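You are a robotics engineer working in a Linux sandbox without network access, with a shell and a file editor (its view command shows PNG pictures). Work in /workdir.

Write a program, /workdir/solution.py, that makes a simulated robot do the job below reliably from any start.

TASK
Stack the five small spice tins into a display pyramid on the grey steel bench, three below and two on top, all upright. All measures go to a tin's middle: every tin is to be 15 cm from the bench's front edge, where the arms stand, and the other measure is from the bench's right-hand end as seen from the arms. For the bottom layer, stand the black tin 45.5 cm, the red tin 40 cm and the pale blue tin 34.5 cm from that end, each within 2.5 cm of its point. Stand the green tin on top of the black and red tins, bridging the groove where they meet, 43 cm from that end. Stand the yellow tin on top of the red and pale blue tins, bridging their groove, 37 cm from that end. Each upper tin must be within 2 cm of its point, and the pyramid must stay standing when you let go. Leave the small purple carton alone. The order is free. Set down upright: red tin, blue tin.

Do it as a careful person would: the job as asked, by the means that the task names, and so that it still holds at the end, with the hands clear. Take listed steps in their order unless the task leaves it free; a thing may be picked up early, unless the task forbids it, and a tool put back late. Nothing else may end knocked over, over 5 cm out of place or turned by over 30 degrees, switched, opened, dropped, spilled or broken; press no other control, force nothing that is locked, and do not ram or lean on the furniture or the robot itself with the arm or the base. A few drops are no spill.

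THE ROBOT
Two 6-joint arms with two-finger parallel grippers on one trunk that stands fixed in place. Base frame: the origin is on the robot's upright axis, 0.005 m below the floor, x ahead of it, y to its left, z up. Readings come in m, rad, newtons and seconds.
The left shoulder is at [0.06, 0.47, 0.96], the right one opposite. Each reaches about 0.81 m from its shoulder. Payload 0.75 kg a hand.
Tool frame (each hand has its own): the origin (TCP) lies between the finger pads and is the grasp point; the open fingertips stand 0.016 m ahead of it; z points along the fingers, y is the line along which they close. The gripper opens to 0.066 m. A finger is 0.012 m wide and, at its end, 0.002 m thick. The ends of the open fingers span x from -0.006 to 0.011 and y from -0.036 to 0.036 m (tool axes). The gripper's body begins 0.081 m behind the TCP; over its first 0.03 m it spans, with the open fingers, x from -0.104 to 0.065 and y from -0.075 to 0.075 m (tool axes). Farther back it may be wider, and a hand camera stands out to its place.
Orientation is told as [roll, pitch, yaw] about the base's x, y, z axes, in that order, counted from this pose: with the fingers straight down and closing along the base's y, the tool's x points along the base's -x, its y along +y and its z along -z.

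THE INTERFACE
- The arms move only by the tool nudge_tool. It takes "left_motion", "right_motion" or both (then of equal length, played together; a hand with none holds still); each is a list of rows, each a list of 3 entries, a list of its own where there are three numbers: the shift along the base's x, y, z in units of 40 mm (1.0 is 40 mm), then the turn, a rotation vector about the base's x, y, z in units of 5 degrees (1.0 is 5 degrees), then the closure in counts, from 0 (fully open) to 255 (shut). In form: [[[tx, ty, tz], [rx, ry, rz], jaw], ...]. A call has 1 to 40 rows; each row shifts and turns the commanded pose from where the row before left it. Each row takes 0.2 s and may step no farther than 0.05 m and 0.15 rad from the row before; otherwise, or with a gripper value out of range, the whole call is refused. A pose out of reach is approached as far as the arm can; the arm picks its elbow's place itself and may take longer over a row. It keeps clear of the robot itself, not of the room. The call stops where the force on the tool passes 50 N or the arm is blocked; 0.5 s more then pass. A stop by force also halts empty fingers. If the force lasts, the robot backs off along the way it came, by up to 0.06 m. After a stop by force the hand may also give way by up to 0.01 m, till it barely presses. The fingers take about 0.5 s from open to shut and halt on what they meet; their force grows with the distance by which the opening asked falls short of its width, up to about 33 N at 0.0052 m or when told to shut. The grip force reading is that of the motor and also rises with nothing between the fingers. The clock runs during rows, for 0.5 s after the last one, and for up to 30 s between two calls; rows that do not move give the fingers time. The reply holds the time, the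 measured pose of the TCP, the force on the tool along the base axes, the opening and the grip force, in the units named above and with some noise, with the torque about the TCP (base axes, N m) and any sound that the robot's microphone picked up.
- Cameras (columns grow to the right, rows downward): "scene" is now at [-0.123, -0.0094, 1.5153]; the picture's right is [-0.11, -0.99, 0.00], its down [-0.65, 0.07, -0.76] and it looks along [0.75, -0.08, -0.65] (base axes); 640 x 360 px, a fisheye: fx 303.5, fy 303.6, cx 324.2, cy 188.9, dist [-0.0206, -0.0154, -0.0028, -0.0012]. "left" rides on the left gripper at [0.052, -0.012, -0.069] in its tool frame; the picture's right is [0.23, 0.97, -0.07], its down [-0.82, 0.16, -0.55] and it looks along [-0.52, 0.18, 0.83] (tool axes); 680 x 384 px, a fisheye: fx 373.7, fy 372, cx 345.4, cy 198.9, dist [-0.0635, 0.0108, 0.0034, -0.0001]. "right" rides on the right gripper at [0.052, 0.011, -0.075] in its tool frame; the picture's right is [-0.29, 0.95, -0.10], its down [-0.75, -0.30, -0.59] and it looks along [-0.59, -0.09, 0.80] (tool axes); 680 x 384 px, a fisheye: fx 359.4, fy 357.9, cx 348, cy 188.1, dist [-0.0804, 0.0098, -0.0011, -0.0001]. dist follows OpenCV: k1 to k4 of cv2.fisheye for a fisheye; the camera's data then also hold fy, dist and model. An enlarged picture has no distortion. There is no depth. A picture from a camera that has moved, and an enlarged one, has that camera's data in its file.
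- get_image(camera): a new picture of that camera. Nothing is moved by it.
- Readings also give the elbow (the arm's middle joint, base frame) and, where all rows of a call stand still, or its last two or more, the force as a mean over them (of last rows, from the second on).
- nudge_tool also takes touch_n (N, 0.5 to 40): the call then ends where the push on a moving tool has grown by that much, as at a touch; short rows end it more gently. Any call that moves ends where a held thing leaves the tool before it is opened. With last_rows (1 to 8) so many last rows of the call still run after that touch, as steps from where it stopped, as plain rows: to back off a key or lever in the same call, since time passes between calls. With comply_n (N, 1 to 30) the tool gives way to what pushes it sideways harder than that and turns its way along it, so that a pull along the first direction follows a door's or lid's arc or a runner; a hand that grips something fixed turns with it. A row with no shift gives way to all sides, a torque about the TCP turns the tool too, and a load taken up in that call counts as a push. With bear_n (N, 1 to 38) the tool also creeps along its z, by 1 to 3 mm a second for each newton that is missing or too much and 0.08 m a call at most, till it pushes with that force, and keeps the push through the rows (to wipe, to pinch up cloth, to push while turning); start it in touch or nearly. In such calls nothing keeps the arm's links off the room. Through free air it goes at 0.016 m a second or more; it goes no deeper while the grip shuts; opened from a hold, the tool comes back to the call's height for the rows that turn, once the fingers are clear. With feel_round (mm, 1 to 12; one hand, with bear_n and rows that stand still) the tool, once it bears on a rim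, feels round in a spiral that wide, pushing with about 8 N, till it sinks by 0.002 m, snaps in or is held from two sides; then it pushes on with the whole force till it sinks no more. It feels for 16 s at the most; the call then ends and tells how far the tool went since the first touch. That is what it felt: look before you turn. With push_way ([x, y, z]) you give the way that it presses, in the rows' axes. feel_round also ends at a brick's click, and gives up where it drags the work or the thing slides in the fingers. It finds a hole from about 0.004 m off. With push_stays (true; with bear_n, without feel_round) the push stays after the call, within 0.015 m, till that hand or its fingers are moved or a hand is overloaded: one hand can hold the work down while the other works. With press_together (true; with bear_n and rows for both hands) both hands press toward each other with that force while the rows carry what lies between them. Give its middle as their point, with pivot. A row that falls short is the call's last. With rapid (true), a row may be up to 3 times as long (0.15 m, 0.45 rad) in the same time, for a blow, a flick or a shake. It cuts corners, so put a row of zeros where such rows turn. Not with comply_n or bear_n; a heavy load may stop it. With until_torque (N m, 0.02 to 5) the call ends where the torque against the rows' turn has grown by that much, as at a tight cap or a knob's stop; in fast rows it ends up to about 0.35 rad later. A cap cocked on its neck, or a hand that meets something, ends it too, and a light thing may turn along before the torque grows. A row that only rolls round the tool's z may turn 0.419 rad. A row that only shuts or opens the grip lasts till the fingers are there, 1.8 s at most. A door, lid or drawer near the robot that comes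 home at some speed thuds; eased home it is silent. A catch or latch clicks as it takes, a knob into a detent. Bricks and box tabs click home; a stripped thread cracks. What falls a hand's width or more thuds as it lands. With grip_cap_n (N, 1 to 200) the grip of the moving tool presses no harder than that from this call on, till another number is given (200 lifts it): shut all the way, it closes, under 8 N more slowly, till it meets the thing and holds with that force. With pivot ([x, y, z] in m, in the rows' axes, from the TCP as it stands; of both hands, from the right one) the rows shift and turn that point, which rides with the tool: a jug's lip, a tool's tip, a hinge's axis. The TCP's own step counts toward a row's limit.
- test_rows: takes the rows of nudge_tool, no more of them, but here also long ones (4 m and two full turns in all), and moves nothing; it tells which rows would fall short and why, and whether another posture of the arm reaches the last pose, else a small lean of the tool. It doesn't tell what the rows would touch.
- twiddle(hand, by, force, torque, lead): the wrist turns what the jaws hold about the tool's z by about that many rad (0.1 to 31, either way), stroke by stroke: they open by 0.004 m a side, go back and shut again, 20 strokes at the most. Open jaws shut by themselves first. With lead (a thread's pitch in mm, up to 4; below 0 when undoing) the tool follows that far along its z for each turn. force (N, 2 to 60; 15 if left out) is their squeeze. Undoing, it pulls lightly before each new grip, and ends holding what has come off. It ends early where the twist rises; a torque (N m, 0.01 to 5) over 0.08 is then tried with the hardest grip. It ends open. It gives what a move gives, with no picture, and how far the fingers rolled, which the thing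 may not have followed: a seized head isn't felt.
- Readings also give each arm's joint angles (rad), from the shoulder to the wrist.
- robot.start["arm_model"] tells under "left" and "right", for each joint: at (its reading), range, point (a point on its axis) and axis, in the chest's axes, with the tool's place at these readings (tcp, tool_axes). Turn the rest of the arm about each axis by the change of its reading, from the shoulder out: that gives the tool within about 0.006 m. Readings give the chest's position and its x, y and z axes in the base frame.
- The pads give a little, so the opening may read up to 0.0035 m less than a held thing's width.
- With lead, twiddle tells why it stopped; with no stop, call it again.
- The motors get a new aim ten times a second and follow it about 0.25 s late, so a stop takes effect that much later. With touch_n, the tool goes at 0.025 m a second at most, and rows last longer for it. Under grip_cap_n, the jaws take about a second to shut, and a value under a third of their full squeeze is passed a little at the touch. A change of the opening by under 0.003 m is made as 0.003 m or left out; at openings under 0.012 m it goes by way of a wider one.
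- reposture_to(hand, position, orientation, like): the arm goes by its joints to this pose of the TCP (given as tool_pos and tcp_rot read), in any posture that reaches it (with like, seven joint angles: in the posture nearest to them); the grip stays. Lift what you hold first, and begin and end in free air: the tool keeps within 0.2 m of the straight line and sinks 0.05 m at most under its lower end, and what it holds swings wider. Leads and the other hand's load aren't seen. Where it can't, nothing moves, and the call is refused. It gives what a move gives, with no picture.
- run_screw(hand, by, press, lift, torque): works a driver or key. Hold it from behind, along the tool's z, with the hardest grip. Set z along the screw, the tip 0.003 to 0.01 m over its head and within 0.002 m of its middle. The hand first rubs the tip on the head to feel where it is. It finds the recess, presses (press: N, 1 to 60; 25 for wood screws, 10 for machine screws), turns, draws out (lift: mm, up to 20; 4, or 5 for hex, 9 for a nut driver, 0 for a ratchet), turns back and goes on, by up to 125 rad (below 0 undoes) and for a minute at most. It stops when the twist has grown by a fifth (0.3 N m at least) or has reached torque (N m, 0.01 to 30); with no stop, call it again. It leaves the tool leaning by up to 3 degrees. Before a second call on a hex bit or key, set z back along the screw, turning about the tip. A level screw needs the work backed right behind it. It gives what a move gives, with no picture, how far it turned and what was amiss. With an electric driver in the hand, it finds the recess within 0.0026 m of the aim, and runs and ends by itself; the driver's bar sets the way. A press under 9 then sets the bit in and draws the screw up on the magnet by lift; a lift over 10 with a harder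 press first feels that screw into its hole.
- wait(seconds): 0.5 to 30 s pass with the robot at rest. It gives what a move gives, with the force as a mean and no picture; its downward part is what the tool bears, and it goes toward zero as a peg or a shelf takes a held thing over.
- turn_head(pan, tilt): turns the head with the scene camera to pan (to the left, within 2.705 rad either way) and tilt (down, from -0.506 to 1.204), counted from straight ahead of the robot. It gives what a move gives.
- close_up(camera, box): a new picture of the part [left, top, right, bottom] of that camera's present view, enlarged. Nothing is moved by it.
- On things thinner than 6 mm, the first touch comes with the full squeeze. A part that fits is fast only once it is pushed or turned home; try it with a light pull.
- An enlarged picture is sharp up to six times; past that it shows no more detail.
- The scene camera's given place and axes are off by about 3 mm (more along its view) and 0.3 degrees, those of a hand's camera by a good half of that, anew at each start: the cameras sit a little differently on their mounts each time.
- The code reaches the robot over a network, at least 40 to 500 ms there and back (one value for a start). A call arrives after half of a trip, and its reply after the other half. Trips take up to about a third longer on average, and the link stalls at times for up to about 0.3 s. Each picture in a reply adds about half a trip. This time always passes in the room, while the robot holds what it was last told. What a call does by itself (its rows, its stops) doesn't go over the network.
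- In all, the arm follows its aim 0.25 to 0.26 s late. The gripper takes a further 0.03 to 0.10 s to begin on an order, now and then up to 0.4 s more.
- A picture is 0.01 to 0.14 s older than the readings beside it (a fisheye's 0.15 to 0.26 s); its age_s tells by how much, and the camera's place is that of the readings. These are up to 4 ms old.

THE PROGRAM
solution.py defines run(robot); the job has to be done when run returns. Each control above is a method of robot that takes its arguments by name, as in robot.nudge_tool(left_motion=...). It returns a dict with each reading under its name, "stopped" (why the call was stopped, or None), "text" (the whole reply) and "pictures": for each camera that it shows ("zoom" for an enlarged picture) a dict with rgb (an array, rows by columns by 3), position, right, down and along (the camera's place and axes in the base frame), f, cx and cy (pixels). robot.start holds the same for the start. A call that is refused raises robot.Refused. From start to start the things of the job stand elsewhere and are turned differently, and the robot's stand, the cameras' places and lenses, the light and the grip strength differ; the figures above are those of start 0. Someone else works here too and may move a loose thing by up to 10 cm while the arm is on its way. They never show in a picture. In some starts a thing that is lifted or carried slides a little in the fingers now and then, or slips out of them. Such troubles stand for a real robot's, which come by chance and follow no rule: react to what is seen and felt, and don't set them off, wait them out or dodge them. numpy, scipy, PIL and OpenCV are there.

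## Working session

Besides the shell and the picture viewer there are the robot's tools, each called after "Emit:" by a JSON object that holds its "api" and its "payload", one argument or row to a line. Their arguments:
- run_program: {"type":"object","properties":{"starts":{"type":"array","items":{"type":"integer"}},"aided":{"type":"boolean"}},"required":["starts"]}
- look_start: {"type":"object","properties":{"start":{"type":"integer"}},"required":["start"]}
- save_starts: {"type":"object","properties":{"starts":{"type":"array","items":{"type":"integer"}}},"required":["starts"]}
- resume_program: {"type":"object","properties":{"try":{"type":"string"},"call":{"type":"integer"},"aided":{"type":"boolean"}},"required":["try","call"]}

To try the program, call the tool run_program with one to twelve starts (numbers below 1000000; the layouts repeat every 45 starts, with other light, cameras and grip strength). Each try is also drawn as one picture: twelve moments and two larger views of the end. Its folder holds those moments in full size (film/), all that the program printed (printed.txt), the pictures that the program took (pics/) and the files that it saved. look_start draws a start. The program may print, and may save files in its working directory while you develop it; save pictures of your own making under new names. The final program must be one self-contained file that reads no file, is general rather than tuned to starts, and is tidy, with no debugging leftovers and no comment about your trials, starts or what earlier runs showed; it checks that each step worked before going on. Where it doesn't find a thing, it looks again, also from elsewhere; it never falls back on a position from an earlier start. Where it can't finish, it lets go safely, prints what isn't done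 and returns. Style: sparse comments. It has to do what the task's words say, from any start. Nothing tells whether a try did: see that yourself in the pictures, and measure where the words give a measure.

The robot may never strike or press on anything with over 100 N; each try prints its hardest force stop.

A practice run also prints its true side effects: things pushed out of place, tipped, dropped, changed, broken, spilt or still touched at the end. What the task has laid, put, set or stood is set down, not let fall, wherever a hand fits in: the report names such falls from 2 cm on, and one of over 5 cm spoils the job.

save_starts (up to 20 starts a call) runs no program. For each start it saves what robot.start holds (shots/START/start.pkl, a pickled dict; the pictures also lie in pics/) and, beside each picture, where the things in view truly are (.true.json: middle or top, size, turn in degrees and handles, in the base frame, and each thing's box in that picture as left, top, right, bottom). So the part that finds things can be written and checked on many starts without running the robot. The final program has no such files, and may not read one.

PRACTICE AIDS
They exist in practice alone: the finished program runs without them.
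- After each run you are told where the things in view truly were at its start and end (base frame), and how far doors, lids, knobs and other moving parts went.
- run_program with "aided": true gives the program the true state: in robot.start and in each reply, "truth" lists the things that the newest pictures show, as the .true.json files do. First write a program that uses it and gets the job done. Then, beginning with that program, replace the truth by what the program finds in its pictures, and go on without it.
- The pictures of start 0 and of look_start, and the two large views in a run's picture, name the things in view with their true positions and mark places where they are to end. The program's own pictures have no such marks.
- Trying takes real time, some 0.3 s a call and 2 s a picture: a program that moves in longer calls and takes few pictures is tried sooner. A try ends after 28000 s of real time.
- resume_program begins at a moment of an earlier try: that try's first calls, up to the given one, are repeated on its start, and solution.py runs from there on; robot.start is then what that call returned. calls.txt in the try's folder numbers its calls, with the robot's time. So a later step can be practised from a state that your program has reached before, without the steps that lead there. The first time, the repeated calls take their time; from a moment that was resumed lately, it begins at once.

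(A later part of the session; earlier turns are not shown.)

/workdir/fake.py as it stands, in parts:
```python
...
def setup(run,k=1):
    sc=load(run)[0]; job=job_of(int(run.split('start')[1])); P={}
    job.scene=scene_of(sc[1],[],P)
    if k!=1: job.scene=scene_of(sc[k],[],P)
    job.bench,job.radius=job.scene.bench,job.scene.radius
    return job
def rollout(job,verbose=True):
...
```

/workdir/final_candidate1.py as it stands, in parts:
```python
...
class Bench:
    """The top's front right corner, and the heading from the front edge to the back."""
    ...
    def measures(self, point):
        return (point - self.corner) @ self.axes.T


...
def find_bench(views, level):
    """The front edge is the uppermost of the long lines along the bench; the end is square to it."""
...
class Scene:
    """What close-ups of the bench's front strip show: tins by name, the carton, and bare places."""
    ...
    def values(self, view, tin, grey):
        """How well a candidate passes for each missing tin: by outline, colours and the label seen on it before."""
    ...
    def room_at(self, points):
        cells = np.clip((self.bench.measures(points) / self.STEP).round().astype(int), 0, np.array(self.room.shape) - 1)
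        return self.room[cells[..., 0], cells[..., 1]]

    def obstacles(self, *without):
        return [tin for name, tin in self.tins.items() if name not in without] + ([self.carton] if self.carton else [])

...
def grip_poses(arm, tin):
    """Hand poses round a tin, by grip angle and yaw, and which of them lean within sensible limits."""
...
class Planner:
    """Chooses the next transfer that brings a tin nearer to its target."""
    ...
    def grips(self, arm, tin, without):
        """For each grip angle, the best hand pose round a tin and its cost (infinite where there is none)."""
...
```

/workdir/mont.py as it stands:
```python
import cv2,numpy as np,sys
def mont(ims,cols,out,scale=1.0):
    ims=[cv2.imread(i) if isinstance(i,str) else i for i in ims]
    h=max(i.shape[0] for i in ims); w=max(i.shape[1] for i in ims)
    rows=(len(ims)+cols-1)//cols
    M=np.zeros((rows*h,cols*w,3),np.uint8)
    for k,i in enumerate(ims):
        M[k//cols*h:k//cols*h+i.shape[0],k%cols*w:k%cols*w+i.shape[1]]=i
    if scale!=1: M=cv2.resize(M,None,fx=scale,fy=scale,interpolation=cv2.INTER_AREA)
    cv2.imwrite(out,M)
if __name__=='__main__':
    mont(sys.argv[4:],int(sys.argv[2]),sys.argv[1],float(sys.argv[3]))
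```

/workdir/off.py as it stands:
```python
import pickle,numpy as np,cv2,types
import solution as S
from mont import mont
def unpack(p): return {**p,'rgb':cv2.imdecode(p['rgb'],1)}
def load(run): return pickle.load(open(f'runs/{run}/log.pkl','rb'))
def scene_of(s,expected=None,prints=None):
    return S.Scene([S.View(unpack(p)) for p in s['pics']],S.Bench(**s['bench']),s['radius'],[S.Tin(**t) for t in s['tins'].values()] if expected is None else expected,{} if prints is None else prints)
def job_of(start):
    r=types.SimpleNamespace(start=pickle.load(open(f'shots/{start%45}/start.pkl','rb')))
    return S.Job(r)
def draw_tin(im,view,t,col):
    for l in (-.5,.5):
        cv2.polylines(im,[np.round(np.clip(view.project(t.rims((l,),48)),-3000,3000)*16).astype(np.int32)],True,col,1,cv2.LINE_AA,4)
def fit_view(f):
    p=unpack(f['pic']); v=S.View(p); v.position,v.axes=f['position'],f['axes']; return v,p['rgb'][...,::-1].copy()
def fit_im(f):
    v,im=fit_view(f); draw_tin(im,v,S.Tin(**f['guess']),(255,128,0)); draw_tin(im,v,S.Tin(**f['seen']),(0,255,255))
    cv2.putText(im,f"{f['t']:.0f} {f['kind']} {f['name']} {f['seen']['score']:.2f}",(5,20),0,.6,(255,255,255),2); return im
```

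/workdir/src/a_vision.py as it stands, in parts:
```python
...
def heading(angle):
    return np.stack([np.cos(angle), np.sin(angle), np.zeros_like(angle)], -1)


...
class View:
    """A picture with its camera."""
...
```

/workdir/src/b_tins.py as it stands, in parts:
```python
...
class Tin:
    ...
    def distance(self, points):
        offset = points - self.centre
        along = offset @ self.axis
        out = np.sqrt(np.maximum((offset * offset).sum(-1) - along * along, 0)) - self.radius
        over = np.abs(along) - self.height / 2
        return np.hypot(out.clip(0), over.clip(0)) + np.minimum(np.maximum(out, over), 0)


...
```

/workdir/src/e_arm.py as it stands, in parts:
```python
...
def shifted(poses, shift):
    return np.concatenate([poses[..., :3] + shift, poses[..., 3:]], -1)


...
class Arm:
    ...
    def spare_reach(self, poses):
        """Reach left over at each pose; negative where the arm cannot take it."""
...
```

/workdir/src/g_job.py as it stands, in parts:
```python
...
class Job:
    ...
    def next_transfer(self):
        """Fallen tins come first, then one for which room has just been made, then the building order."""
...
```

Emit:
{"api": "run_program", "payload": {
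  "starts": [1042,2078,3114,4150,5186,6223,7261,8297,9333,10369,11414,12450]
}}

```text
start 1042: the program ran to its end; ended at 440 s after 242 calls; force stops 0; side effects: none; picture: runs/022_start1042/film.png
truly, at the start (base frame, m): pepper tin middle [0.453, 0.095, 0.937], turned 162.0 degrees; packing bench corner top [0.557, -0.255, 0.907], turned -89.0 degrees; chilli powder tin middle [0.42, -0.028, 0.937], turned -89.0 degrees; aniseed tin middle [0.471, -0.296, 0.937], turned 102.0 degrees; bay leaf tin middle [0.548, 0.065, 0.937], turned 94.0 degrees; pine nut tin middle [0.486, 0.174, 0.937], turned -89.0 degrees; yeast carton middle [0.473, 0.318, 0.937], turned -40.0 degrees
truly, at the end (base frame, m): pepper tin middle [0.555, -0.071, 0.937], turned 144.0 degrees; packing bench corner top [0.557, -0.255, 0.907], turned -89.0 degrees; chilli powder tin middle [0.554, -0.123, 0.937], turned -63.0 degrees; aniseed tin middle [0.557, -0.182, 0.937], turned 148.0 degrees; bay leaf tin middle [0.556, -0.094, 0.996], turned 83.0 degrees; pine nut tin middle [0.555, -0.153, 0.996], turned -78.0 degrees; broccoli rabe bunch middle [0.116, -1.063, 1.05], turned -69.0 degrees; broccoli rabe bunch middle [0.13, -1.091, 0.985], turned 116.0 degrees; broccoli rabe bunch middle [-0.024, -1.034, 1.066], turned -82.0 degrees
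The pyramid stands. Off their points by: black 2 mm, red 3 mm, blue 2 mm, green 2 mm, yellow 4 mm

start 2078: the program ran to its end; ended at 597 s after 278 calls; force stops 0; side effects: none; picture: runs/022_start2078/film.png
truly, at the start (base frame, m): pepper tin middle [0.45, 0.106, 0.935], turned -96.0 degrees; packing bench corner top [0.476, -0.307, 0.904], turned -96.0 degrees; chilli powder tin middle [0.452, -0.028, 0.935], turned -173.0 degrees; aniseed tin middle [0.417, -0.307, 0.935], turned -11.0 degrees; bay leaf tin middle [0.556, 0.07, 0.935], turned -101.0 degrees; pine nut tin middle [0.507, 0.258, 0.935], turned 179.0 degrees; yeast carton middle [0.502, 0.358, 0.935], turned -144.0 degrees; orange half middle [0.74, 0.665, 0.933], turned 120.0 degrees; walnut middle [0.725, 0.555, 0.927], turned 8.0 degrees; orange half middle [0.748, 0.748, 0.933], turned 112.0 degrees; walnut middle [0.72, 0.506, 0.927], turned 174.0 degrees; ink pad middle [0.663, -0.156, 0.913], turned -6.0 degrees; walnut middle [0.714, 0.456, 0.929], turned -87.0 degrees; plum middle [0.669, -0.316, 0.939], turned -65.0 degrees
truly, at the end (base frame, m): pepper tin middle [0.497, -0.123, 0.935], turned -110.0 degrees; packing bench corner top [0.476, -0.307, 0.904], turned -96.0 degrees; chilli powder tin middle [0.492, -0.174, 0.935], turned -148.0 degrees; aniseed tin middle [0.487, -0.23, 0.935], turned 20.0 degrees; bay leaf tin middle [0.495, -0.147, 0.997], turned -136.0 degrees; pine nut tin middle [0.489, -0.203, 0.997], turned -145.0 degrees
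Trouble: the green tin has slid too far for a safe grip
Trouble: right arm: the tin has left the fingers
The pyramid stands. Off their points by: black 2 mm, red 4 mm, blue 4 mm, green 2 mm, yellow 5 mm

start 3114: the program ran to its end; ended at 527 s after 288 calls; force stops 0; side effects: none; picture: runs/022_start3114/film.png
truly, at the start (base frame, m): pepper tin middle [0.472, 0.086, 0.937], turned -92.0 degrees; packing bench corner top [0.526, -0.329, 0.907], turned -92.0 degrees; chilli powder tin middle [0.479, 0.002, 0.937], turned -107.0 degrees; aniseed tin middle [0.455, -0.311, 0.937], turned 1.0 degrees; bay leaf tin middle [0.567, 0.101, 0.937], turned 77.0 degrees; pine nut tin middle [0.524, 0.217, 0.937], turned 174.0 degrees; yeast carton middle [0.491, 0.352, 0.938], turned -148.0 degrees; ink pad middle [0.703, -0.166, 0.915], turned -2.0 degrees; plum middle [0.7, -0.312, 0.942], turned -60.0 degrees
truly, at the end (base frame, m): pepper tin middle [0.538, -0.14, 0.937], turned -113.0 degrees; packing bench corner top [0.526, -0.329, 0.907], turned -92.0 degrees; chilli powder tin middle [0.536, -0.194, 0.937], turned -85.0 degrees; aniseed tin middle [0.538, -0.248, 0.937], turned 51.0 degrees; bay leaf tin middle [0.536, -0.167, 0.996], turned 49.0 degrees; pine nut tin middle [0.536, -0.221, 0.996], turned -179.0 degrees
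Trouble: the blue tin is not where it was
The pyramid stands. Off their points by: black 3 mm, red 5 mm, blue 8 mm, green 1 mm, yellow 7 mm

start 4150: the program ran to its end; ended at 330 s after 184 calls; force stops 0; side effects: none; picture: runs/022_start4150/film.png
truly, at the start (base frame, m): pepper tin middle [0.466, 0.021, 0.923], turned -88.0 degrees; packing bench corner top [0.545, -0.251, 0.893], turned -88.0 degrees; chilli powder tin middle [0.454, -0.074, 0.923], turned -180.0 degrees; aniseed tin middle [0.462, -0.275, 0.923], turned -100.0 degrees; bay leaf tin middle [0.575, 0.045, 0.923], turned -88.0 degrees; pine nut tin middle [0.504, 0.09, 0.923], turned 83.0 degrees; walnut middle [0.672, 0.637, 0.916], turned 16.0 degrees; orange half middle [0.672, 0.748, 0.922], turned 128.0 degrees; walnut middle [0.674, 0.587, 0.916], turned -178.0 degrees; walnut middle [0.675, 0.538, 0.918], turned -79.0 degrees; orange half middle [0.669, 0.832, 0.922], turned 120.0 degrees; walnut middle [0.715, 0.639, 0.916], turned 16.0 degrees; walnut middle [0.717, 0.589, 0.916], turned 16.0 degrees; walnut middle [0.677, 0.488, 0.916], turned 179.0 degrees; walnut tray middle [0.718, 0.565, 0.908], turned -88.0 degrees; plum middle [0.717, -0.221, 0.928], turned -56.0 degrees
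truly, at the end (base frame, m): pepper tin middle [0.54, -0.061, 0.923], turned -118.0 degrees; packing bench corner top [0.545, -0.251, 0.893], turned -88.0 degrees; chilli powder tin middle [0.541, -0.115, 0.923], turned -149.0 degrees; aniseed tin middle [0.544, -0.168, 0.923], turned -55.0 degrees; bay leaf tin middle [0.541, -0.085, 0.983], turned -104.0 degrees; pine nut tin middle [0.544, -0.143, 0.983], turned 118.0 degrees; broccoli rabe bunch middle [0.115, -1.065, 1.036], turned -68.0 degrees; broccoli rabe bunch middle [0.129, -1.094, 0.971], turned 117.0 degrees; broccoli rabe bunch middle [-0.026, -1.038, 1.052], turned -81.0 degrees
The pyramid stands. Off their points by: black 1 mm, red 3 mm, blue 5 mm, green 2 mm, yellow 5 mm

start 5186: the program ran to its end; ended at 2618 s after 1238 calls; force stops 0; side effects: none; picture: runs/022_start5186/film.png
truly, at the start (base frame, m): pepper tin middle [0.558, 0.062, 0.929], turned -85.0 degrees; packing bench corner top [0.66, -0.313, 0.899], turned -85.0 degrees; chilli powder tin middle [0.581, -0.015, 0.929], turned 23.0 degrees; aniseed tin middle [0.59, -0.317, 0.929], turned -85.0 degrees; bay leaf tin middle [0.651, 0.081, 0.929], turned 19.0 degrees; pine nut tin middle [0.589, 0.175, 0.929], turned -85.0 degrees; orange half middle [0.737, 0.692, 0.927], turned 131.0 degrees; orange half middle [0.73, 0.775, 0.927], turned 123.0 degrees; walnut middle [0.743, 0.581, 0.922], turned 19.0 degrees; yeast carton middle [0.549, 0.327, 0.929], turned -93.0 degrees; orange half middle [0.723, 0.858, 0.927], turned 121.0 degrees; walnut middle [0.747, 0.531, 0.921], turned -175.0 degrees
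truly, at the end (base frame, m): pepper tin middle [0.616, 0.035, 0.929], turned -85.0 degrees; packing bench corner top [0.66, -0.313, 0.899], turned -85.0 degrees; chilli powder tin middle [0.545, -0.067, 0.929], turned -102.0 degrees; aniseed tin middle [0.59, -0.317, 0.929], turned -85.0 degrees; bay leaf tin middle [0.651, 0.081, 0.929], turned 19.0 degrees; pine nut tin middle [0.589, 0.175, 0.929], turned -85.0 degrees
Trouble: the black tin is not where it was
Trouble: the red tin has slid too far for a safe grip
Not done: these tins are not in their places: black, red, blue, green, yellow

start 6223: the program ran to its end; ended at 420 s after 216 calls; force stops 0; side effects: none; picture: runs/022_start6223/film.png
truly, at the start (base frame, m): pepper tin middle [0.416, 0.054, 0.939], turned 166.0 degrees; packing bench corner top [0.542, -0.246, 0.909], turned -85.0 degrees; chilli powder tin middle [0.39, -0.028, 0.939], turned -85.0 degrees; aniseed tin middle [0.438, -0.295, 0.939], turned 177.0 degrees; bay leaf tin middle [0.52, 0.093, 0.939], turned -85.0 degrees; pine nut tin middle [0.426, 0.137, 0.939], turned 81.0 degrees; yeast carton middle [0.422, 0.327, 0.938], turned -43.0 degrees; cereal bowl middle [0.648, 0.104, 0.945], turned -114.0 degrees
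truly, at the end (base frame, m): pepper tin middle [0.526, -0.06, 0.939], turned 151.0 degrees; packing bench corner top [0.542, -0.246, 0.909], turned -85.0 degrees; chilli powder tin middle [0.53, -0.117, 0.939], turned -61.0 degrees; aniseed tin middle [0.535, -0.171, 0.939], turned -113.0 degrees; bay leaf tin middle [0.529, -0.085, 0.999], turned -87.0 degrees; pine nut tin middle [0.532, -0.146, 0.999], turned 96.0 degrees; broccoli rabe bunch middle [0.153, -1.08, 1.052], turned -65.0 degrees; broccoli rabe bunch middle [0.169, -1.108, 0.987], turned 120.0 degrees; orange half middle [0.618, 0.759, 0.938], turned 131.0 degrees; walnut middle [0.624, 0.648, 0.932], turned 19.0 degrees; broccoli rabe bunch middle [0.011, -1.06, 1.068], turned -79.0 degrees; orange half middle [0.611, 0.842, 0.938], turned 123.0 degrees; walnut middle [0.628, 0.598, 0.932], turned -175.0 degrees
Trouble: the blue tin is not where it was
The pyramid stands. Off their points by: black 3 mm, red 1 mm, blue 1 mm, green 2 mm, yellow 2 mm

start 7261: the program ran to its end; ended at 492 s after 278 calls; force stops 0; side effects: none; picture: runs/022_start7261/film.png
truly, at the start (base frame, m): pepper tin middle [0.452, 0.181, 0.934], turned -104.0 degrees; packing bench corner top [0.528, -0.28, 0.904], turned -90.0 degrees; chilli powder tin middle [0.427, 0.072, 0.934], turned -90.0 degrees; aniseed tin middle [0.438, -0.299, 0.934], turned -98.0 degrees; bay leaf tin middle [0.552, 0.174, 0.934], turned -94.0 degrees; pine nut tin middle [0.491, 0.297, 0.934], turned 176.0 degrees; yeast carton middle [0.474, 0.431, 0.935], turned -60.0 degrees; orange half middle [0.682, 0.807, 0.932], turned 131.0 degrees; orange half middle [0.701, 0.726, 0.932], turned 139.0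 degrees; walnut middle [0.683, 0.605, 0.927], turned 14.0 degrees; orange half middle [0.664, 0.889, 0.932], turned 129.0 degrees; walnut middle [0.683, 0.555, 0.927], turned -180.0 degrees; plum middle [0.701, -0.255, 0.939], turned -57.0 degrees; walnut middle [0.683, 0.505, 0.928], turned -81.0 degrees; walnut middle [0.726, 0.605, 0.927], turned 14.0 degrees; ink pad middle [0.697, -0.11, 0.912], turned 0.0 degrees
truly, at the end (base frame, m): pepper tin middle [0.531, -0.097, 0.934], turned -131.0 degrees; packing bench corner top [0.528, -0.28, 0.904], turned -90.0 degrees; chilli powder tin middle [0.527, -0.15, 0.934], turned -70.0 degrees; aniseed tin middle [0.53, -0.205, 0.934], turned -53.0 degrees; bay leaf tin middle [0.528, -0.122, 0.995], turned -127.0 degrees; pine nut tin middle [0.531, -0.177, 0.995], turned 167.0 degrees; yeast carton middle [0.474, 0.431, 0.935], turned -60.0 degrees; broccoli rabe bunch middle [0.072, -1.079, 1.047], turned -70.0 degrees
The pyramid stands. Off their points by: black 5 mm, red 3 mm, blue 5 mm, green 2 mm, yellow 7 mm

start 8297: the program ran to its end; ended at 400 s after 206 calls; force stops 0; side effects: none; picture: runs/022_start8297/film.png
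truly, at the start (base frame, m): pepper tin middle [0.515, -0.008, 0.938], turned 71.0 degrees; packing bench corner top [0.583, -0.316, 0.909], turned -89.0 degrees; chilli powder tin middle [0.479, -0.135, 0.938], turned -89.0 degrees; aniseed tin middle [0.507, -0.385, 0.938], turned 106.0 degrees; bay leaf tin middle [0.616, -0.022, 0.938], turned -89.0 degrees; pine nut tin middle [0.548, 0.103, 0.938], turned 162.0 degrees; orange half middle [0.721, 0.682, 0.937], turned 127.0 degrees; walnut middle [0.72, 0.571, 0.932], turned 15.0 degrees; orange half middle [0.719, 0.765, 0.937], turned 119.0 degrees; walnut middle [0.721, 0.521, 0.931], turned -179.0 degrees; walnut middle [0.722, 0.471, 0.933], turned -80.0 degrees; walnut middle [0.763, 0.572, 0.932], turned 15.0 degrees; orange half middle [0.717, 0.849, 0.937], turned 117.0 degrees; walnut middle [0.765, 0.522, 0.932], turned 16.0 degrees; citrus tray middle [0.761, 0.768, 0.926], turned -89.0 degrees; walnut middle [0.723, 0.421, 0.931], turned 178.0 degrees
truly, at the end (base frame, m): pepper tin middle [0.582, -0.123, 0.938], turned 109.0 degrees; packing bench corner top [0.583, -0.316, 0.909], turned -89.0 degrees; chilli powder tin middle [0.582, -0.181, 0.938], turned -60.0 degrees; aniseed tin middle [0.585, -0.235, 0.938], turned 170.0 degrees; bay leaf tin middle [0.583, -0.151, 0.997], turned -105.0 degrees; pine nut tin middle [0.584, -0.21, 0.997], turned 111.0 degrees
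The pyramid stands. Off their points by: black 4 mm, red 2 mm, blue 3 mm, green 2 mm, yellow 3 mm

start 9333: the program ran to its end; ended at 375 s after 205 calls; force stops 0; side effects: none; picture: runs/022_start9333/film.png
truly, at the start (base frame, m): pepper tin middle [0.481, -0.004, 0.924], turned -87.0 degrees; packing bench corner top [0.563, -0.225, 0.895], turned -87.0 degrees; chilli powder tin middle [0.456, -0.095, 0.924], turned -87.0 degrees; aniseed tin middle [0.514, -0.307, 0.924], turned -169.0 degrees; bay leaf tin middle [0.59, 0.022, 0.924], turned -87.0 degrees; pine nut tin middle [0.507, 0.143, 0.924], turned -78.0 degrees; yeast carton middle [0.487, 0.267, 0.925], turned -74.0 degrees
truly, at the end (base frame, m): pepper tin middle [0.556, -0.037, 0.924], turned -14.0 degrees; packing bench corner top [0.563, -0.225, 0.895], turned -87.0 degrees; chilli powder tin middle [0.558, -0.092, 0.924], turned -54.0 degrees; aniseed tin middle [0.561, -0.146, 0.924], turned -118.0 degrees; bay leaf tin middle [0.555, -0.063, 0.982], turned -55.0 degrees; pine nut tin middle [0.559, -0.119, 0.982], turned -54.0 degrees; broccoli rabe bunch middle [0.148, -1.046, 1.038], turned -67.0 degrees; broccoli rabe bunch middle [0.162, -1.075, 0.973], turned 118.0 degrees; broccoli rabe bunch middle [0.006, -1.022, 1.053], turned -80.0 degrees; walnut middle [0.616, 0.639, 0.918], turned 43.0 degrees; broccoli rabe bunch middle [-0.019, -1.039, 0.981], turned 68.0 degrees
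The pyramid stands. Off their points by: black 2 mm, red 1 mm, blue 2 mm, green 1 mm, yellow 4 mm

start 10369: the program ran to its end; ended at 644 s after 302 calls; force stops 0; side effects: none; picture: runs/022_start10369/film.png
truly, at the start (base frame, m): pepper tin middle [0.445, 0.235, 0.931], turned -1.0 degrees; packing bench corner top [0.52, -0.248, 0.902], turned -92.0 degrees; chilli powder tin middle [0.464, 0.155, 0.931], turned 160.0 degrees; aniseed tin middle [0.453, -0.153, 0.931], turned -92.0 degrees; bay leaf tin middle [0.574, 0.204, 0.931], turned 1.0 degrees; pine nut tin middle [0.492, 0.326, 0.931], turned 10.0 degrees; yeast carton middle [0.485, 0.498, 0.931], turned -69.0 degrees; orange half middle [0.687, 0.836, 0.93], turned 128.0 degrees; orange half middle [0.702, 0.754, 0.93], turned 136.0 degrees; orange half middle [0.672, 0.918, 0.93], turned 126.0 degrees; walnut middle [0.701, 0.631, 0.925], turned 12.0 degrees
truly, at the end (base frame, m): pepper tin middle [0.533, -0.062, 0.931], turned -35.0 degrees; packing bench corner top [0.52, -0.248, 0.902], turned -92.0 degrees; chilli powder tin middle [0.529, -0.114, 0.931], turned 164.0 degrees; aniseed tin middle [0.524, -0.173, 0.931], turned -61.0 degrees; bay leaf tin middle [0.532, -0.089, 0.989], turned -35.0 degrees; pine nut tin middle [0.526, -0.143, 0.989], turned -11.0 degrees; yeast carton middle [0.485, 0.498, 0.931], turned -69.0 degrees; broccoli rabe bunch middle [0.042, -1.035, 1.045], turned -72.0 degrees; broccoli rabe bunch middle [0.054, -1.064, 0.98], turned 113.0 degrees
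Trouble: other tins have moved: blue
The pyramid stands. Off their points by: black 8 mm, red 7 mm, blue 2 mm, green 6 mm, yellow 6 mm

start 11414: the program ran to its end; ended at 404 s after 212 calls; force stops 0; side effects: none; picture: runs/022_start11414/film.png
truly, at the start (base frame, m): pepper tin middle [0.46, 0.165, 0.92], turned -89.0 degrees; packing bench corner top [0.535, -0.185, 0.891], turned -89.0 degrees; chilli powder tin middle [0.473, 0.103, 0.92], turned -93.0 degrees; aniseed tin middle [0.468, -0.211, 0.92], turned -172.0 degrees; bay leaf tin middle [0.587, 0.174, 0.92], turned -15.0 degrees; pine nut tin middle [0.507, 0.295, 0.92], turned -88.0 degrees; yeast carton middle [0.475, 0.44, 0.92], turned -144.0 degrees
truly, at the end (base frame, m): pepper tin middle [0.537, -0.003, 0.92], turned -67.0 degrees; packing bench corner top [0.535, -0.185, 0.891], turned -89.0 degrees; chilli powder tin middle [0.534, -0.057, 0.92], turned -66.0 degrees; aniseed tin middle [0.537, -0.109, 0.92], turned -127.0 degrees; bay leaf tin middle [0.534, -0.03, 0.979], turned -12.0 degrees; pine nut tin middle [0.535, -0.083, 0.979], turned -76.0 degrees; broccoli rabe bunch middle [0.091, -0.99, 1.034], turned -69.0 degrees; broccoli rabe bunch middle [0.104, -1.019, 0.969], turned 116.0 degrees; yeast carton middle [0.475, 0.44, 0.92], turned -144.0 degrees; broccoli rabe bunch middle [-0.05, -0.961, 1.049], turned -82.0 degrees; broccoli rabe bunch middle [-0.076, -0.977, 0.977], turned 66.0 degrees
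The pyramid stands. Off their points by: black 6 mm, red 3 mm, blue 2 mm, green 6 mm, yellow 2 mm

start 12450: the program ran to its end; ended at 447 s after 232 calls; force stops 0; side effects: none; picture: runs/022_start12450/film.png
truly, at the start (base frame, m): pepper tin middle [0.418, 0.261, 0.934], turned -86.0 degrees; packing bench corner top [0.531, -0.205, 0.903], turned -85.0 degrees; chilli powder tin middle [0.398, 0.186, 0.934], turned -85.0 degrees; aniseed tin middle [0.437, -0.05, 0.934], turned -16.0 degrees; bay leaf tin middle [0.491, 0.252, 0.934], turned 82.0 degrees; pine nut tin middle [0.444, 0.458, 0.934], turned -170.0 degrees; pea pod middle [0.625, 0.312, 0.918], turned -88.0 degrees; yeast carton middle [0.422, 0.545, 0.933], turned -131.0 degrees; pea pod middle [0.651, 0.314, 0.919], turned -79.0 degrees
truly, at the end (base frame, m): pepper tin middle [0.519, -0.022, 0.934], turned -112.0 degrees; packing bench corner top [0.531, -0.205, 0.903], turned -85.0 degrees; chilli powder tin middle [0.522, -0.075, 0.934], turned -68.0 degrees; aniseed tin middle [0.527, -0.129, 0.934], turned 12.0 degrees; bay leaf tin middle [0.519, -0.046, 0.996], turned 72.0 degrees; pine nut tin middle [0.523, -0.101, 0.996], turned -113.0 degrees; yeast carton middle [0.422, 0.545, 0.933], turned -131.0 degrees; broccoli rabe bunch middle [0.142, -1.039, 1.046], turned -65.0 degrees; orange half middle [0.582, 0.819, 0.931], turned 127.0 degrees; broccoli rabe bunch middle [0.157, -1.067, 0.981], turned 120.0 degrees; walnut middle [0.614, 0.689, 0.926], turned 19.0 degrees; broccoli rabe bunch middle [-0.001, -1.019, 1.061], turned -79.0 degrees; walnut middle [0.617, 0.639, 0.926], turned -175.0 degrees; orange half middle [0.58, 0.903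, 0.931], turned 119.0 degrees; walnut middle [0.622, 0.589, 0.927], turned -76.0 degrees; broccoli rabe bunch middle [-0.026, -1.037, 0.989], turned 70.0 degrees
Trouble: the green tin is not where it was
The pyramid stands. Off their points by: black 3 mm, red 4 mm, blue 5 mm, green 3 mm, yellow 8 mm
```

View /workdir/runs/022_start5186/film.png

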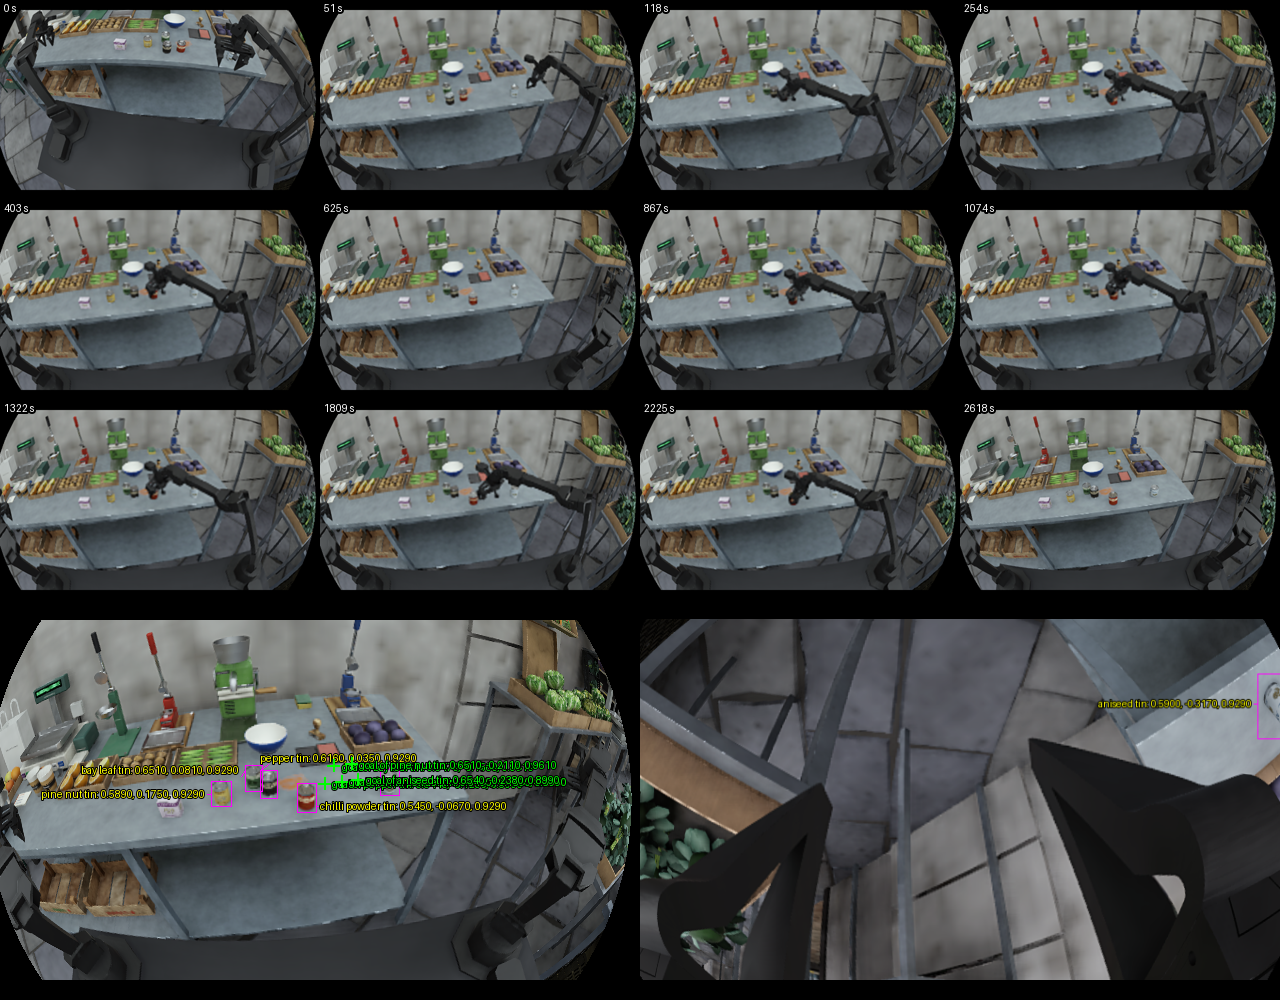

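```bash
cd /workdir && cat fake.py; cat t_mc.py; ls runs/022_start5186/pics | grep zoom.png | tail -4; ls runs/022_start5186/pics | grep zoom.png | head -4; ls shots | wc -l
```

```text
"""Planner-only rollouts on logged scenes."""
from off import *
import sys,time,glob
from dataclasses import replace
def setup(run,k=1):
    sc=load(run)[0]; job=job_of(int(run.split('start')[1])); P={}
    job.scene=scene_of(sc[1],[],P)
    if k!=1: job.scene=scene_of(sc[k],[],P)
    job.bench,job.radius=job.scene.bench,job.scene.radius
    return job
def rollout(job,verbose=True):
    out=[]
    for _ in range(20):
        t0=time.process_time(); t=job.next_transfer()
        if not t: break
        a=t.arm; sp=min(a.spare_reach(S.shifted(p,S.FINGER_LIFT*S.UP)) for p in (t.pick,t.put))
        rel=lambda p:np.degrees([p[3]-a.bearing(p[:3]),p[4]]).round().astype(int).tolist()
        out.append(f"{t.name[:3]} {a.side[0]}>{(job.bench.measures(t.target.centre)*1000).round().astype(int).tolist()}{'L' if t.target.lying else ''} {rel(t.pick)}{rel(t.put)} c{t.cost:.0f} sp{sp*1000:.0f}"+(f" {time.process_time()-t0:.0f}s" if time.process_time()-t0>3 else ''))
        job.scene.tins[t.name]=t.target
    return all(map(job.placed,S.PYRAMID)),out
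if __name__=='__main__':
    for run in [r[5:] for a in sys.argv[1:] for r in sorted(glob.glob(f'runs/{a}*'))]:
        ok,out=rollout(setup(run)); print(run,ok,len(out),' | '.join(out).replace(', ',','))
from fake import *
import copy
rng=np.random.default_rng(int(sys.argv[1])); res=[]
for run in ['013_start13','013_start16','013_start18','013_start30']:
    base=setup(run); tins0=dict(base.scene.tins)
    for trial in range(int(sys.argv[2])):
        job=base; job.scene.tins=dict(tins0); job.waiting=None; job.puts=dict.fromkeys(S.PYRAMID,0)
        for _ in range(rng.integers(0,6)):
            t=job.next_transfer(); job.scene.tins[t.name]=t.target
        t=job.next_transfer(); src=job.scene.tins[t.name]
        for _ in range(100):
            c=src.centre+rng.uniform(0,1)*(t.target.centre-src.centre)+rng.normal(0,.035,3); c[2]=job.bench.corner[2]+job.radius
            L=S.Tin(c,S.heading(rng.uniform(0,6.28)),job.radius)
            if rng.random()<.1: L=S.Tin(c+(L.height/2-L.radius)*S.UP,-S.UP,L.radius)
            if job.bench.measures(c)[1]>.02 and job.scene.room_at(c)>.025 and all(o.distance(L.rims((-.5,0,.5))).min()>0 for o in job.scene.obstacles(t.name)): break
        job.scene.tins[t.name]=L
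        gap=min(o.distance(L.rims((-.5,0,.5))).min() for o in job.scene.obstacles(t.name))
        ok,out=rollout(job); res.append(ok)
        n=max([k for k,o in enumerate(out) if o.startswith(t.name[:3])] or [0])
        print(ok,len(out),t.name,(job.bench.measures(c)*1000).round(),L.axis,f'gap{gap*1000:.0f}',' | '.join(out[:min(n,3)]).replace(', ',','),flush=True)
print(np.mean(res))
992_zoom.png
993_zoom.png
998_zoom.png
999_zoom.png
007_zoom.png
008_zoom.png
009_zoom.png
010_zoom.png
45
```

```bash
cd /workdir && cat off.py; cat runs/022_start5186/pics/007_zoom.json; tail -8 runs/022_start5186/calls.txt | cut -c1-150; ls runs/022_start5186/pics | grep zoom.png | sort -n | tail -4
```

```text
import pickle,numpy as np,cv2,types
import solution as S
from mont import mont
def unpack(p): return {**p,'rgb':cv2.imdecode(p['rgb'],1)}
def load(run): return pickle.load(open(f'runs/{run}/log.pkl','rb'))
def scene_of(s,expected=None,prints=None):
    return S.Scene([S.View(unpack(p)) for p in s['pics']],S.Bench(**s['bench']),s['radius'],[S.Tin(**t) for t in s['tins'].values()] if expected is None else expected,{} if prints is None else prints)
def job_of(start):
    r=types.SimpleNamespace(start=pickle.load(open(f'shots/{start%45}/start.pkl','rb')))
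    return S.Job(r)
def draw_tin(im,view,t,col):
    for l in (-.5,.5):
        cv2.polylines(im,[np.round(np.clip(view.project(t.rims((l,),48)),-3000,3000)*16).astype(np.int32)],True,col,1,cv2.LINE_AA,4)
def fit_view(f):
    p=unpack(f['pic']); v=S.View(p); v.position,v.axes=f['position'],f['axes']; return v,p['rgb'][...,::-1].copy()
def fit_im(f):
    v,im=fit_view(f); draw_tin(im,v,S.Tin(**f['guess']),(255,128,0)); draw_tin(im,v,S.Tin(**f['seen']),(0,255,255))
    cv2.putText(im,f"{f['t']:.0f} {f['kind']} {f['name']} {f['seen']['score']:.2f}",(5,20),0,.6,(255,255,255),2); return im
{"position": [-0.1233, -0.0083, 1.5144], "right": [-0.0984, -0.9951, 0.0], "down": [-0.6569, 0.0649, -0.7512], "along": [0.7475, -0.0739, -0.6601], "f": 918.9, "cx": -164.4, "cy": 297.6, "age_s": 0.193}1231 2604.8 s nudge_tool
1232 2606.9 s nudge_tool
1233 2609.4 s nudge_tool
1234 2615.8 s nudge_tool
1235 2616.2 s close_up
1236 2616.8 s close_up
1237 2617.5 s close_up
1238 2618.1 s close_up
1305_zoom.png
1306_zoom.png
1307_zoom.png
1308_zoom.png
```

Emit:
{"api": "save_starts", "payload": {
  "starts": [5186]
}}

```text
shots/5186: start.pkl, pics/000_scene.true.json, pics/000_right.true.json, pics/000_left.true.json
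```

```bash
cd /workdir && export OMP_NUM_THREADS=1 && cat > t_5186.py <<'EOF'
from fake import *
import json
def pic(n):
    p=json.load(open(f'runs/022_start5186/pics/{n:03d}_zoom.json')); p['rgb']=cv2.imread(f'runs/022_start5186/pics/{n:03d}_zoom.png')[...,::-1]; return S.View(p)
def setup5186():
    job=S.Job(types.SimpleNamespace(start=pickle.load(open('shots/5186/start.pkl','rb'))))
    job.bench=S.find_bench([pic(n) for n in (7,8,9)],0.899)
    job.radius=float(np.median([t.radius for t in S.Scene([pic(n) for n in range(10,14)],job.bench,.023,[],{},.0008).tins.values()]))
    job.scene=S.Scene([pic(n) for n in range(1305,1309)],job.bench,job.radius,[],{})
    return job
if __name__=='__main__':
    job=setup5186(); t0=dict(job.scene.tins)
    print({n:(job.bench.measures(t.centre)*1000).round().tolist() for n,t in t0.items()})
    for d in ((0,0),(1,0),(-1,0),(0,2),(0,-2),(-3,0)):
        job.scene.tins=dict(t0); job.waiting=None; job.calibration.state[1:3]=d
        ok,out=rollout(job); print(d,ok,len(out),' | '.join(out[:5]).replace(', ',','))
EOF
python3 t_5186.py | cut -c1-400
```

```text
Traceback (most recent call last):
  File "/workdir/t_5186.py", line 12, in <module>
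    job=setup5186(); t0=dict(job.scene.tins)
  File "/workdir/t_5186.py", line 8, in setup5186
    job.radius=float(np.median([t.radius for t in S.Scene([pic(n) for n in range(10,14)],job.bench,.023,[],{},.0008).tins.values()]))
                                                           ~~~^^^
  File "/workdir/t_5186.py", line 4, in pic
    p=json.load(open(f'runs/022_start5186/pics/{n:03d}_zoom.json')); p['rgb']=cv2.imread(f'runs/022_start5186/pics/{n:03d}_zoom.png')[...,::-1]; return S.View(p)
                ~~~~^^^^^^^^^^^^^^^^^^^^^^^^^^^^^^^^^^^^^^^^^^^^^^
FileNotFoundError: [Errno 2] No such file or directory: 'runs/022_start5186/pics/011_zoom.json'
```

```bash
cd /workdir && export OMP_NUM_THREADS=1 && ls runs/022_start5186/pics | grep png | sort -n | head -18 | tr '\n' ' '; ls runs/022_start5186/pics | wc -l
```

```text
000_left.png 000_right.png 000_scene.png 006_scene.png 007_zoom.png 008_zoom.png 009_zoom.png 010_zoom.png 012_zoom.png 013_zoom.png 014_zoom.png 017_left.png 020_left.png 025_right.png 028_right.png 031_zoom.png 032_zoom.png 033_zoom.png 984
```

```bash
cd /workdir && export OMP_NUM_THREADS=1 && sed -i 's/in range(10,14)/in (10,12,13,14)/' t_5186.py && python3 t_5186.py | cut -c1-400
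```

```text
{'black': [624.0, 136.0], 'yellow': [765.0, 121.0], 'red': [527.0, 57.0], 'blue': [275.0, 81.0], 'green': [666.0, 175.0]}
(0, 0) False 20 red r>[525,55] [0,25][0,25] c2 sp21 | red r>[525,55] [0,25][0,25] c2 sp24 | red r>[525,55] [0,25][0,25] c2 sp24 | red r>[525,55] [0,25][0,25] c2 sp24 | red r>[525,55] [0,25][0,25] c2 sp24
(1, 0) False 20 red r>[525,55] [0,25][0,25] c2 sp23 | red r>[525,55] [0,25][0,25] c2 sp26 | red r>[525,55] [0,25][0,25] c2 sp26 | red r>[525,55] [0,25][0,25] c2 sp26 | red r>[525,55] [0,25][0,25] c2 sp26
(-1, 0) False 20 red r>[525,55] [0,25][0,25] c3 sp19 | red r>[525,55] [0,25][0,25] c2 sp22 | red r>[525,55] [0,25][0,25] c2 sp22 | red r>[525,55] [0,25][0,25] c2 sp22 | red r>[525,55] [0,25][0,25] c2 sp22
(0, 2) True 7 bla r>[455,150] [0,55][10,55] c15 sp4 | red r>[400,150] [0,40][40,40] c6 sp17 | blu r>[345,150] [0,40][50,40] c5 sp15 | gre l>[600,80] [0,45][0,45] c12 sp10 | gre r>[429,150] [0,40][0,40] c2 sp17
(0, -2) False 20 red r>[525,55] [0,30][0,30] c3 sp35 | red r>[525,55] [0,25][0,25] c2 sp20 | red r>[525,55] [0,25][0,25] c2 sp20 | red r>[525,55] [0,25][0,25] c2 sp20 | red r>[525,55] [0,25][0,25] c2 sp20
(-3, 0) False 20 red r>[525,55] [0,30][0,30] c3 sp32 | red r>[525,55] [0,30][0,30] c3 sp34 | red r>[525,55] [0,30][0,30] c3 sp34 | red r>[525,55] [0,30][0,30] c3 sp34 | red r>[525,55] [0,30][0,30] c3 sp34
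```

```bash
cd /workdir && export OMP_NUM_THREADS=1 && cat > t_5186b.py <<'EOF'
from t_5186 import *
from itertools import combinations
job=setup5186(); T=job.scene.tins
for m in (.008,.003,.001):
    P=S.Planner(job.scene,job.arms,m,[])
    for n in ('black','green','yellow'):
        o=[x for x in ('black','green','yellow','red') if x!=n]
        for a in job.arms:
            r={'+'.join(x[0] for x in w) or '-':round(P.grips(a,T[n],(n,*w))[0].min(),1) for k in range(4) for w in combinations(o,k)}
            if np.isfinite(list(r.values())).any(): print(m,n,a.side,{k:float(v) for k,v in r.items()})
for n in ('black','green'):
    for a in job.arms:
        p,s=S.grip_poses(a,T[n]); print(n,a.side,'spare',np.minimum(a.spare_reach(p[s]),a.spare_reach(S.shifted(p[s],.045*S.UP))).max().round(4), a.spare_reach(p[s]).max().round(4))
print(job.arms[0].hand,job.arms[0].stretch)
EOF
python3 t_5186b.py | cut -c1-200; grep -h MOVED runs/01[3-9]*/notes.txt runs/02[01]*/notes.txt | head -10 | cut -c1-120; ls -d runs/01[3-9]* runs/021* | sed 's/.*start//' | sort -nu | tr '\n' ' '
```

```text
0.008 black left {'-': inf, 'g': 1.8, 'y': inf, 'r': inf, 'g+y': 1.8, 'g+r': 1.8, 'y+r': inf, 'g+y+r': 1.8}
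0.008 black right {'-': inf, 'g': inf, 'y': inf, 'r': 8.3, 'g+y': inf, 'g+r': 8.3, 'y+r': 8.3, 'g+y+r': 8.3}
0.008 green left {'-': inf, 'b': 2.7, 'y': inf, 'r': inf, 'b+y': 1.8, 'b+r': 2.7, 'y+r': inf, 'b+y+r': 1.8}
0.008 yellow left {'-': 0.0, 'b': 0.0, 'g': 0.0, 'r': 0.0, 'b+g': 0.0, 'b+r': 0.0, 'g+r': 0.0, 'b+g+r': 0.0}
0.003 black left {'-': inf, 'g': 1.8, 'y': inf, 'r': inf, 'g+y': 1.8, 'g+r': 1.8, 'y+r': inf, 'g+y+r': 1.8}
0.003 black right {'-': 17.0, 'g': 17.0, 'y': 17.0, 'r': 8.3, 'g+y': 17.0, 'g+r': 8.3, 'y+r': 8.3, 'g+y+r': 8.3}
0.003 green left {'-': inf, 'b': 2.7, 'y': inf, 'r': inf, 'b+y': 1.8, 'b+r': 2.7, 'y+r': inf, 'b+y+r': 1.8}
0.003 yellow left {'-': 0.0, 'b': 0.0, 'g': 0.0, 'r': 0.0, 'b+g': 0.0, 'b+r': 0.0, 'g+r': 0.0, 'b+g+r': 0.0}
0.001 black left {'-': inf, 'g': 1.8, 'y': inf, 'r': inf, 'g+y': 1.8, 'g+r': 1.8, 'y+r': inf, 'g+y+r': 1.8}
0.001 black right {'-': 17.0, 'g': 17.0, 'y': 17.0, 'r': 8.3, 'g+y': 17.0, 'g+r': 8.3, 'y+r': 8.3, 'g+y+r': 8.3}
0.001 green left {'-': inf, 'b': 2.7, 'y': inf, 'r': inf, 'b+y': 1.8, 'b+r': 2.7, 'y+r': inf, 'b+y+r': 1.8}
0.001 yellow left {'-': 0.0, 'b': 0.0, 'g': 0.0, 'r': 0.0, 'b+g': 0.0, 'b+r': 0.0, 'g+r': 0.0, 'b+g+r': 0.0}
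black left spare 0.0534 0.0614
black right spare 0.0203 0.0269
green left spare 0.0516 0.0596
green right spare -0.0319 -0.0258
0.19974786607120487 0.6028457644437079
168 MOVED black [0.218, -0.704, 1.035] [0.418, -0.078, 0.933] 20
172 MOVED black [0.418, -0.078, 0.933] [0.458, -0.032, 0.932] 15
174 MOVED black [0.458, -0.032, 0.932] [0.469, -0.022, 0.932] 16
176 MOVED black [0.469, -0.022, 0.932] [0.457, -0.035, 0.932] 17
178 MOVED black [0.457, -0.035, 0.932] [0.447, -0.024, 0.928] 2
181 MOVED black [0.447, -0.024, 0.928] [0.453, -0.016, 0.927] 1
183 MOVED black [0.453, -0.016, 0.927] [0.443, -0.025, 0.928] 2
184 MOVED black [0.443, -0.025, 0.928] [0.446, -0.019, 0.927] 0
187 MOVED black [0.446, -0.019, 0.927] [0.452, -0.021, 0.927] 1
188 MOVED black [0.452, -0.021, 0.927] [0.443, -0.026, 0.928] 2
0 1 2 3 4 5 6 12 13 14 15 16 17 18 19 20 21 22 23 24 25 26 27 28 30 31 32 33 34 35 36 37 38 39 40 41 42 43 44 
```

```bash
cd /workdir && export OMP_NUM_THREADS=1 && cat > t_cache.py <<'EOF'
from fake import *
import os
C={}
for run in sorted(r[5:] for p in ('01[3-8]','021','00[6-9]','01[0-2]') for r in glob.glob(f'runs/{p}*'))[::-1]:
    k=int(run.split('start')[1])
    if k in C: continue
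    try: job=setup(run)
    except Exception as e: continue
    s=job.scene
    if not s.complete: continue
    C[k]=dict(bench=vars(s.bench),radius=s.radius,tins={n:vars(t) for n,t in s.tins.items()},carton=s.carton and vars(s.carton),room=s.room,eye=s.views[0].position)
pickle.dump(C,open('scenes.pkl','wb')); print(sorted(C))
EOF
python3 t_cache.py
cat > t_cw.py <<'EOF'
from fake import *
C=pickle.load(open('scenes.pkl','rb')); START={}
def make(k):
    c=C[k]
    if k not in START: START[k]=pickle.load(open(f'shots/{k}/start.pkl','rb'))
    job=S.Job(types.SimpleNamespace(start=START[k])); s=job.scene=S.Scene.__new__(S.Scene)
    s.bench=job.bench=S.Bench(**c['bench']); s.radius=job.radius=c['radius']; s.room=c['room']; s.carton=c['carton'] and S.Tin(**c['carton'])
    s.tins={n:S.Tin(**t) for n,t in c['tins'].items()}; s.views=[types.SimpleNamespace(position=c['eye'])]
    return job
def case(k,seed):
    rng=np.random.default_rng([k,seed]); job=make(k); name=list(S.PYRAMID)[rng.integers(5)]
    for _ in range(12 if rng.random()<.6 else 0):
        t=job.next_transfer()
        if not t or t.name==name: break
        job.scene.tins[t.name]=t.target
    src=job.scene.tins[name]
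    for _ in range(200):
        T=replace(src,centre=src.centre+rng.uniform(.05,.1)*S.heading(rng.uniform(0,6.28)))
        gap=min(o.distance(T.centre) for o in job.scene.obstacles(name))-T.radius
        if job.bench.measures(T.centre)[1]>.035 and job.scene.room_at(T.centre)>.03 and gap>.004: break
    job.scene.tins[name]=T
    return job,f"{name} {(job.bench.measures(T.centre)*1000).round()} gap{gap*1000:.0f}"
if __name__=='__main__':
    res=[]
    cases=eval(sys.argv[1])
    for k,seed in cases:
        job,d=case(k,seed); ok,out=rollout(job); res.append((ok,len(out)))
        if not ok or len(out)>11: print((k,seed),ok,len(out),d,' | '.join(o.split('] ')[0] for o in out[:7]).replace(', ',','),flush=True)
    print(len(res),np.mean(res,axis=0))
EOF
time timeout 540 python3 t_cw.py "[(k,s) for s in range(3) for k in C]" | cut -c1-220
```

```text
[0, 1, 2, 3, 4, 5, 6, 8, 9, 11, 12, 13, 14, 15, 16, 17, 18, 19, 20, 21, 22, 23, 24, 25, 26, 27, 28, 29, 30, 31, 32, 33, 34, 35, 36, 37, 38, 39, 42, 43, 44]
123 [1.         5.54471545]
real	2m21.890s
user	2m17.704s
sys	0m3.460s
```

```bash
cd /workdir && export OMP_NUM_THREADS=1 && python3 - <<'EOF'
s=open('t_cw.py').read()
s=s.replace("for _ in range(200):","for i in range(400):").replace("and gap>.004: break","and gap>.004 and (seed<100 or i>200 or gap<.022): break")
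open('t_cw.py','w').write(s)
EOF
time timeout 570 python3 t_cw.py "[(k,s) for s in range(100,107) for k in C]" | cut -c1-220
```

```text
(18, 106) False 4 green [486. 139.] gap14 red r>[400,150 | blu r>[345,150 | yel l>[600,55 | yel r>[371,150
287 [0.99651568 5.87804878]
real	5m33.493s
user	5m25.579s
sys	0m6.604s
```

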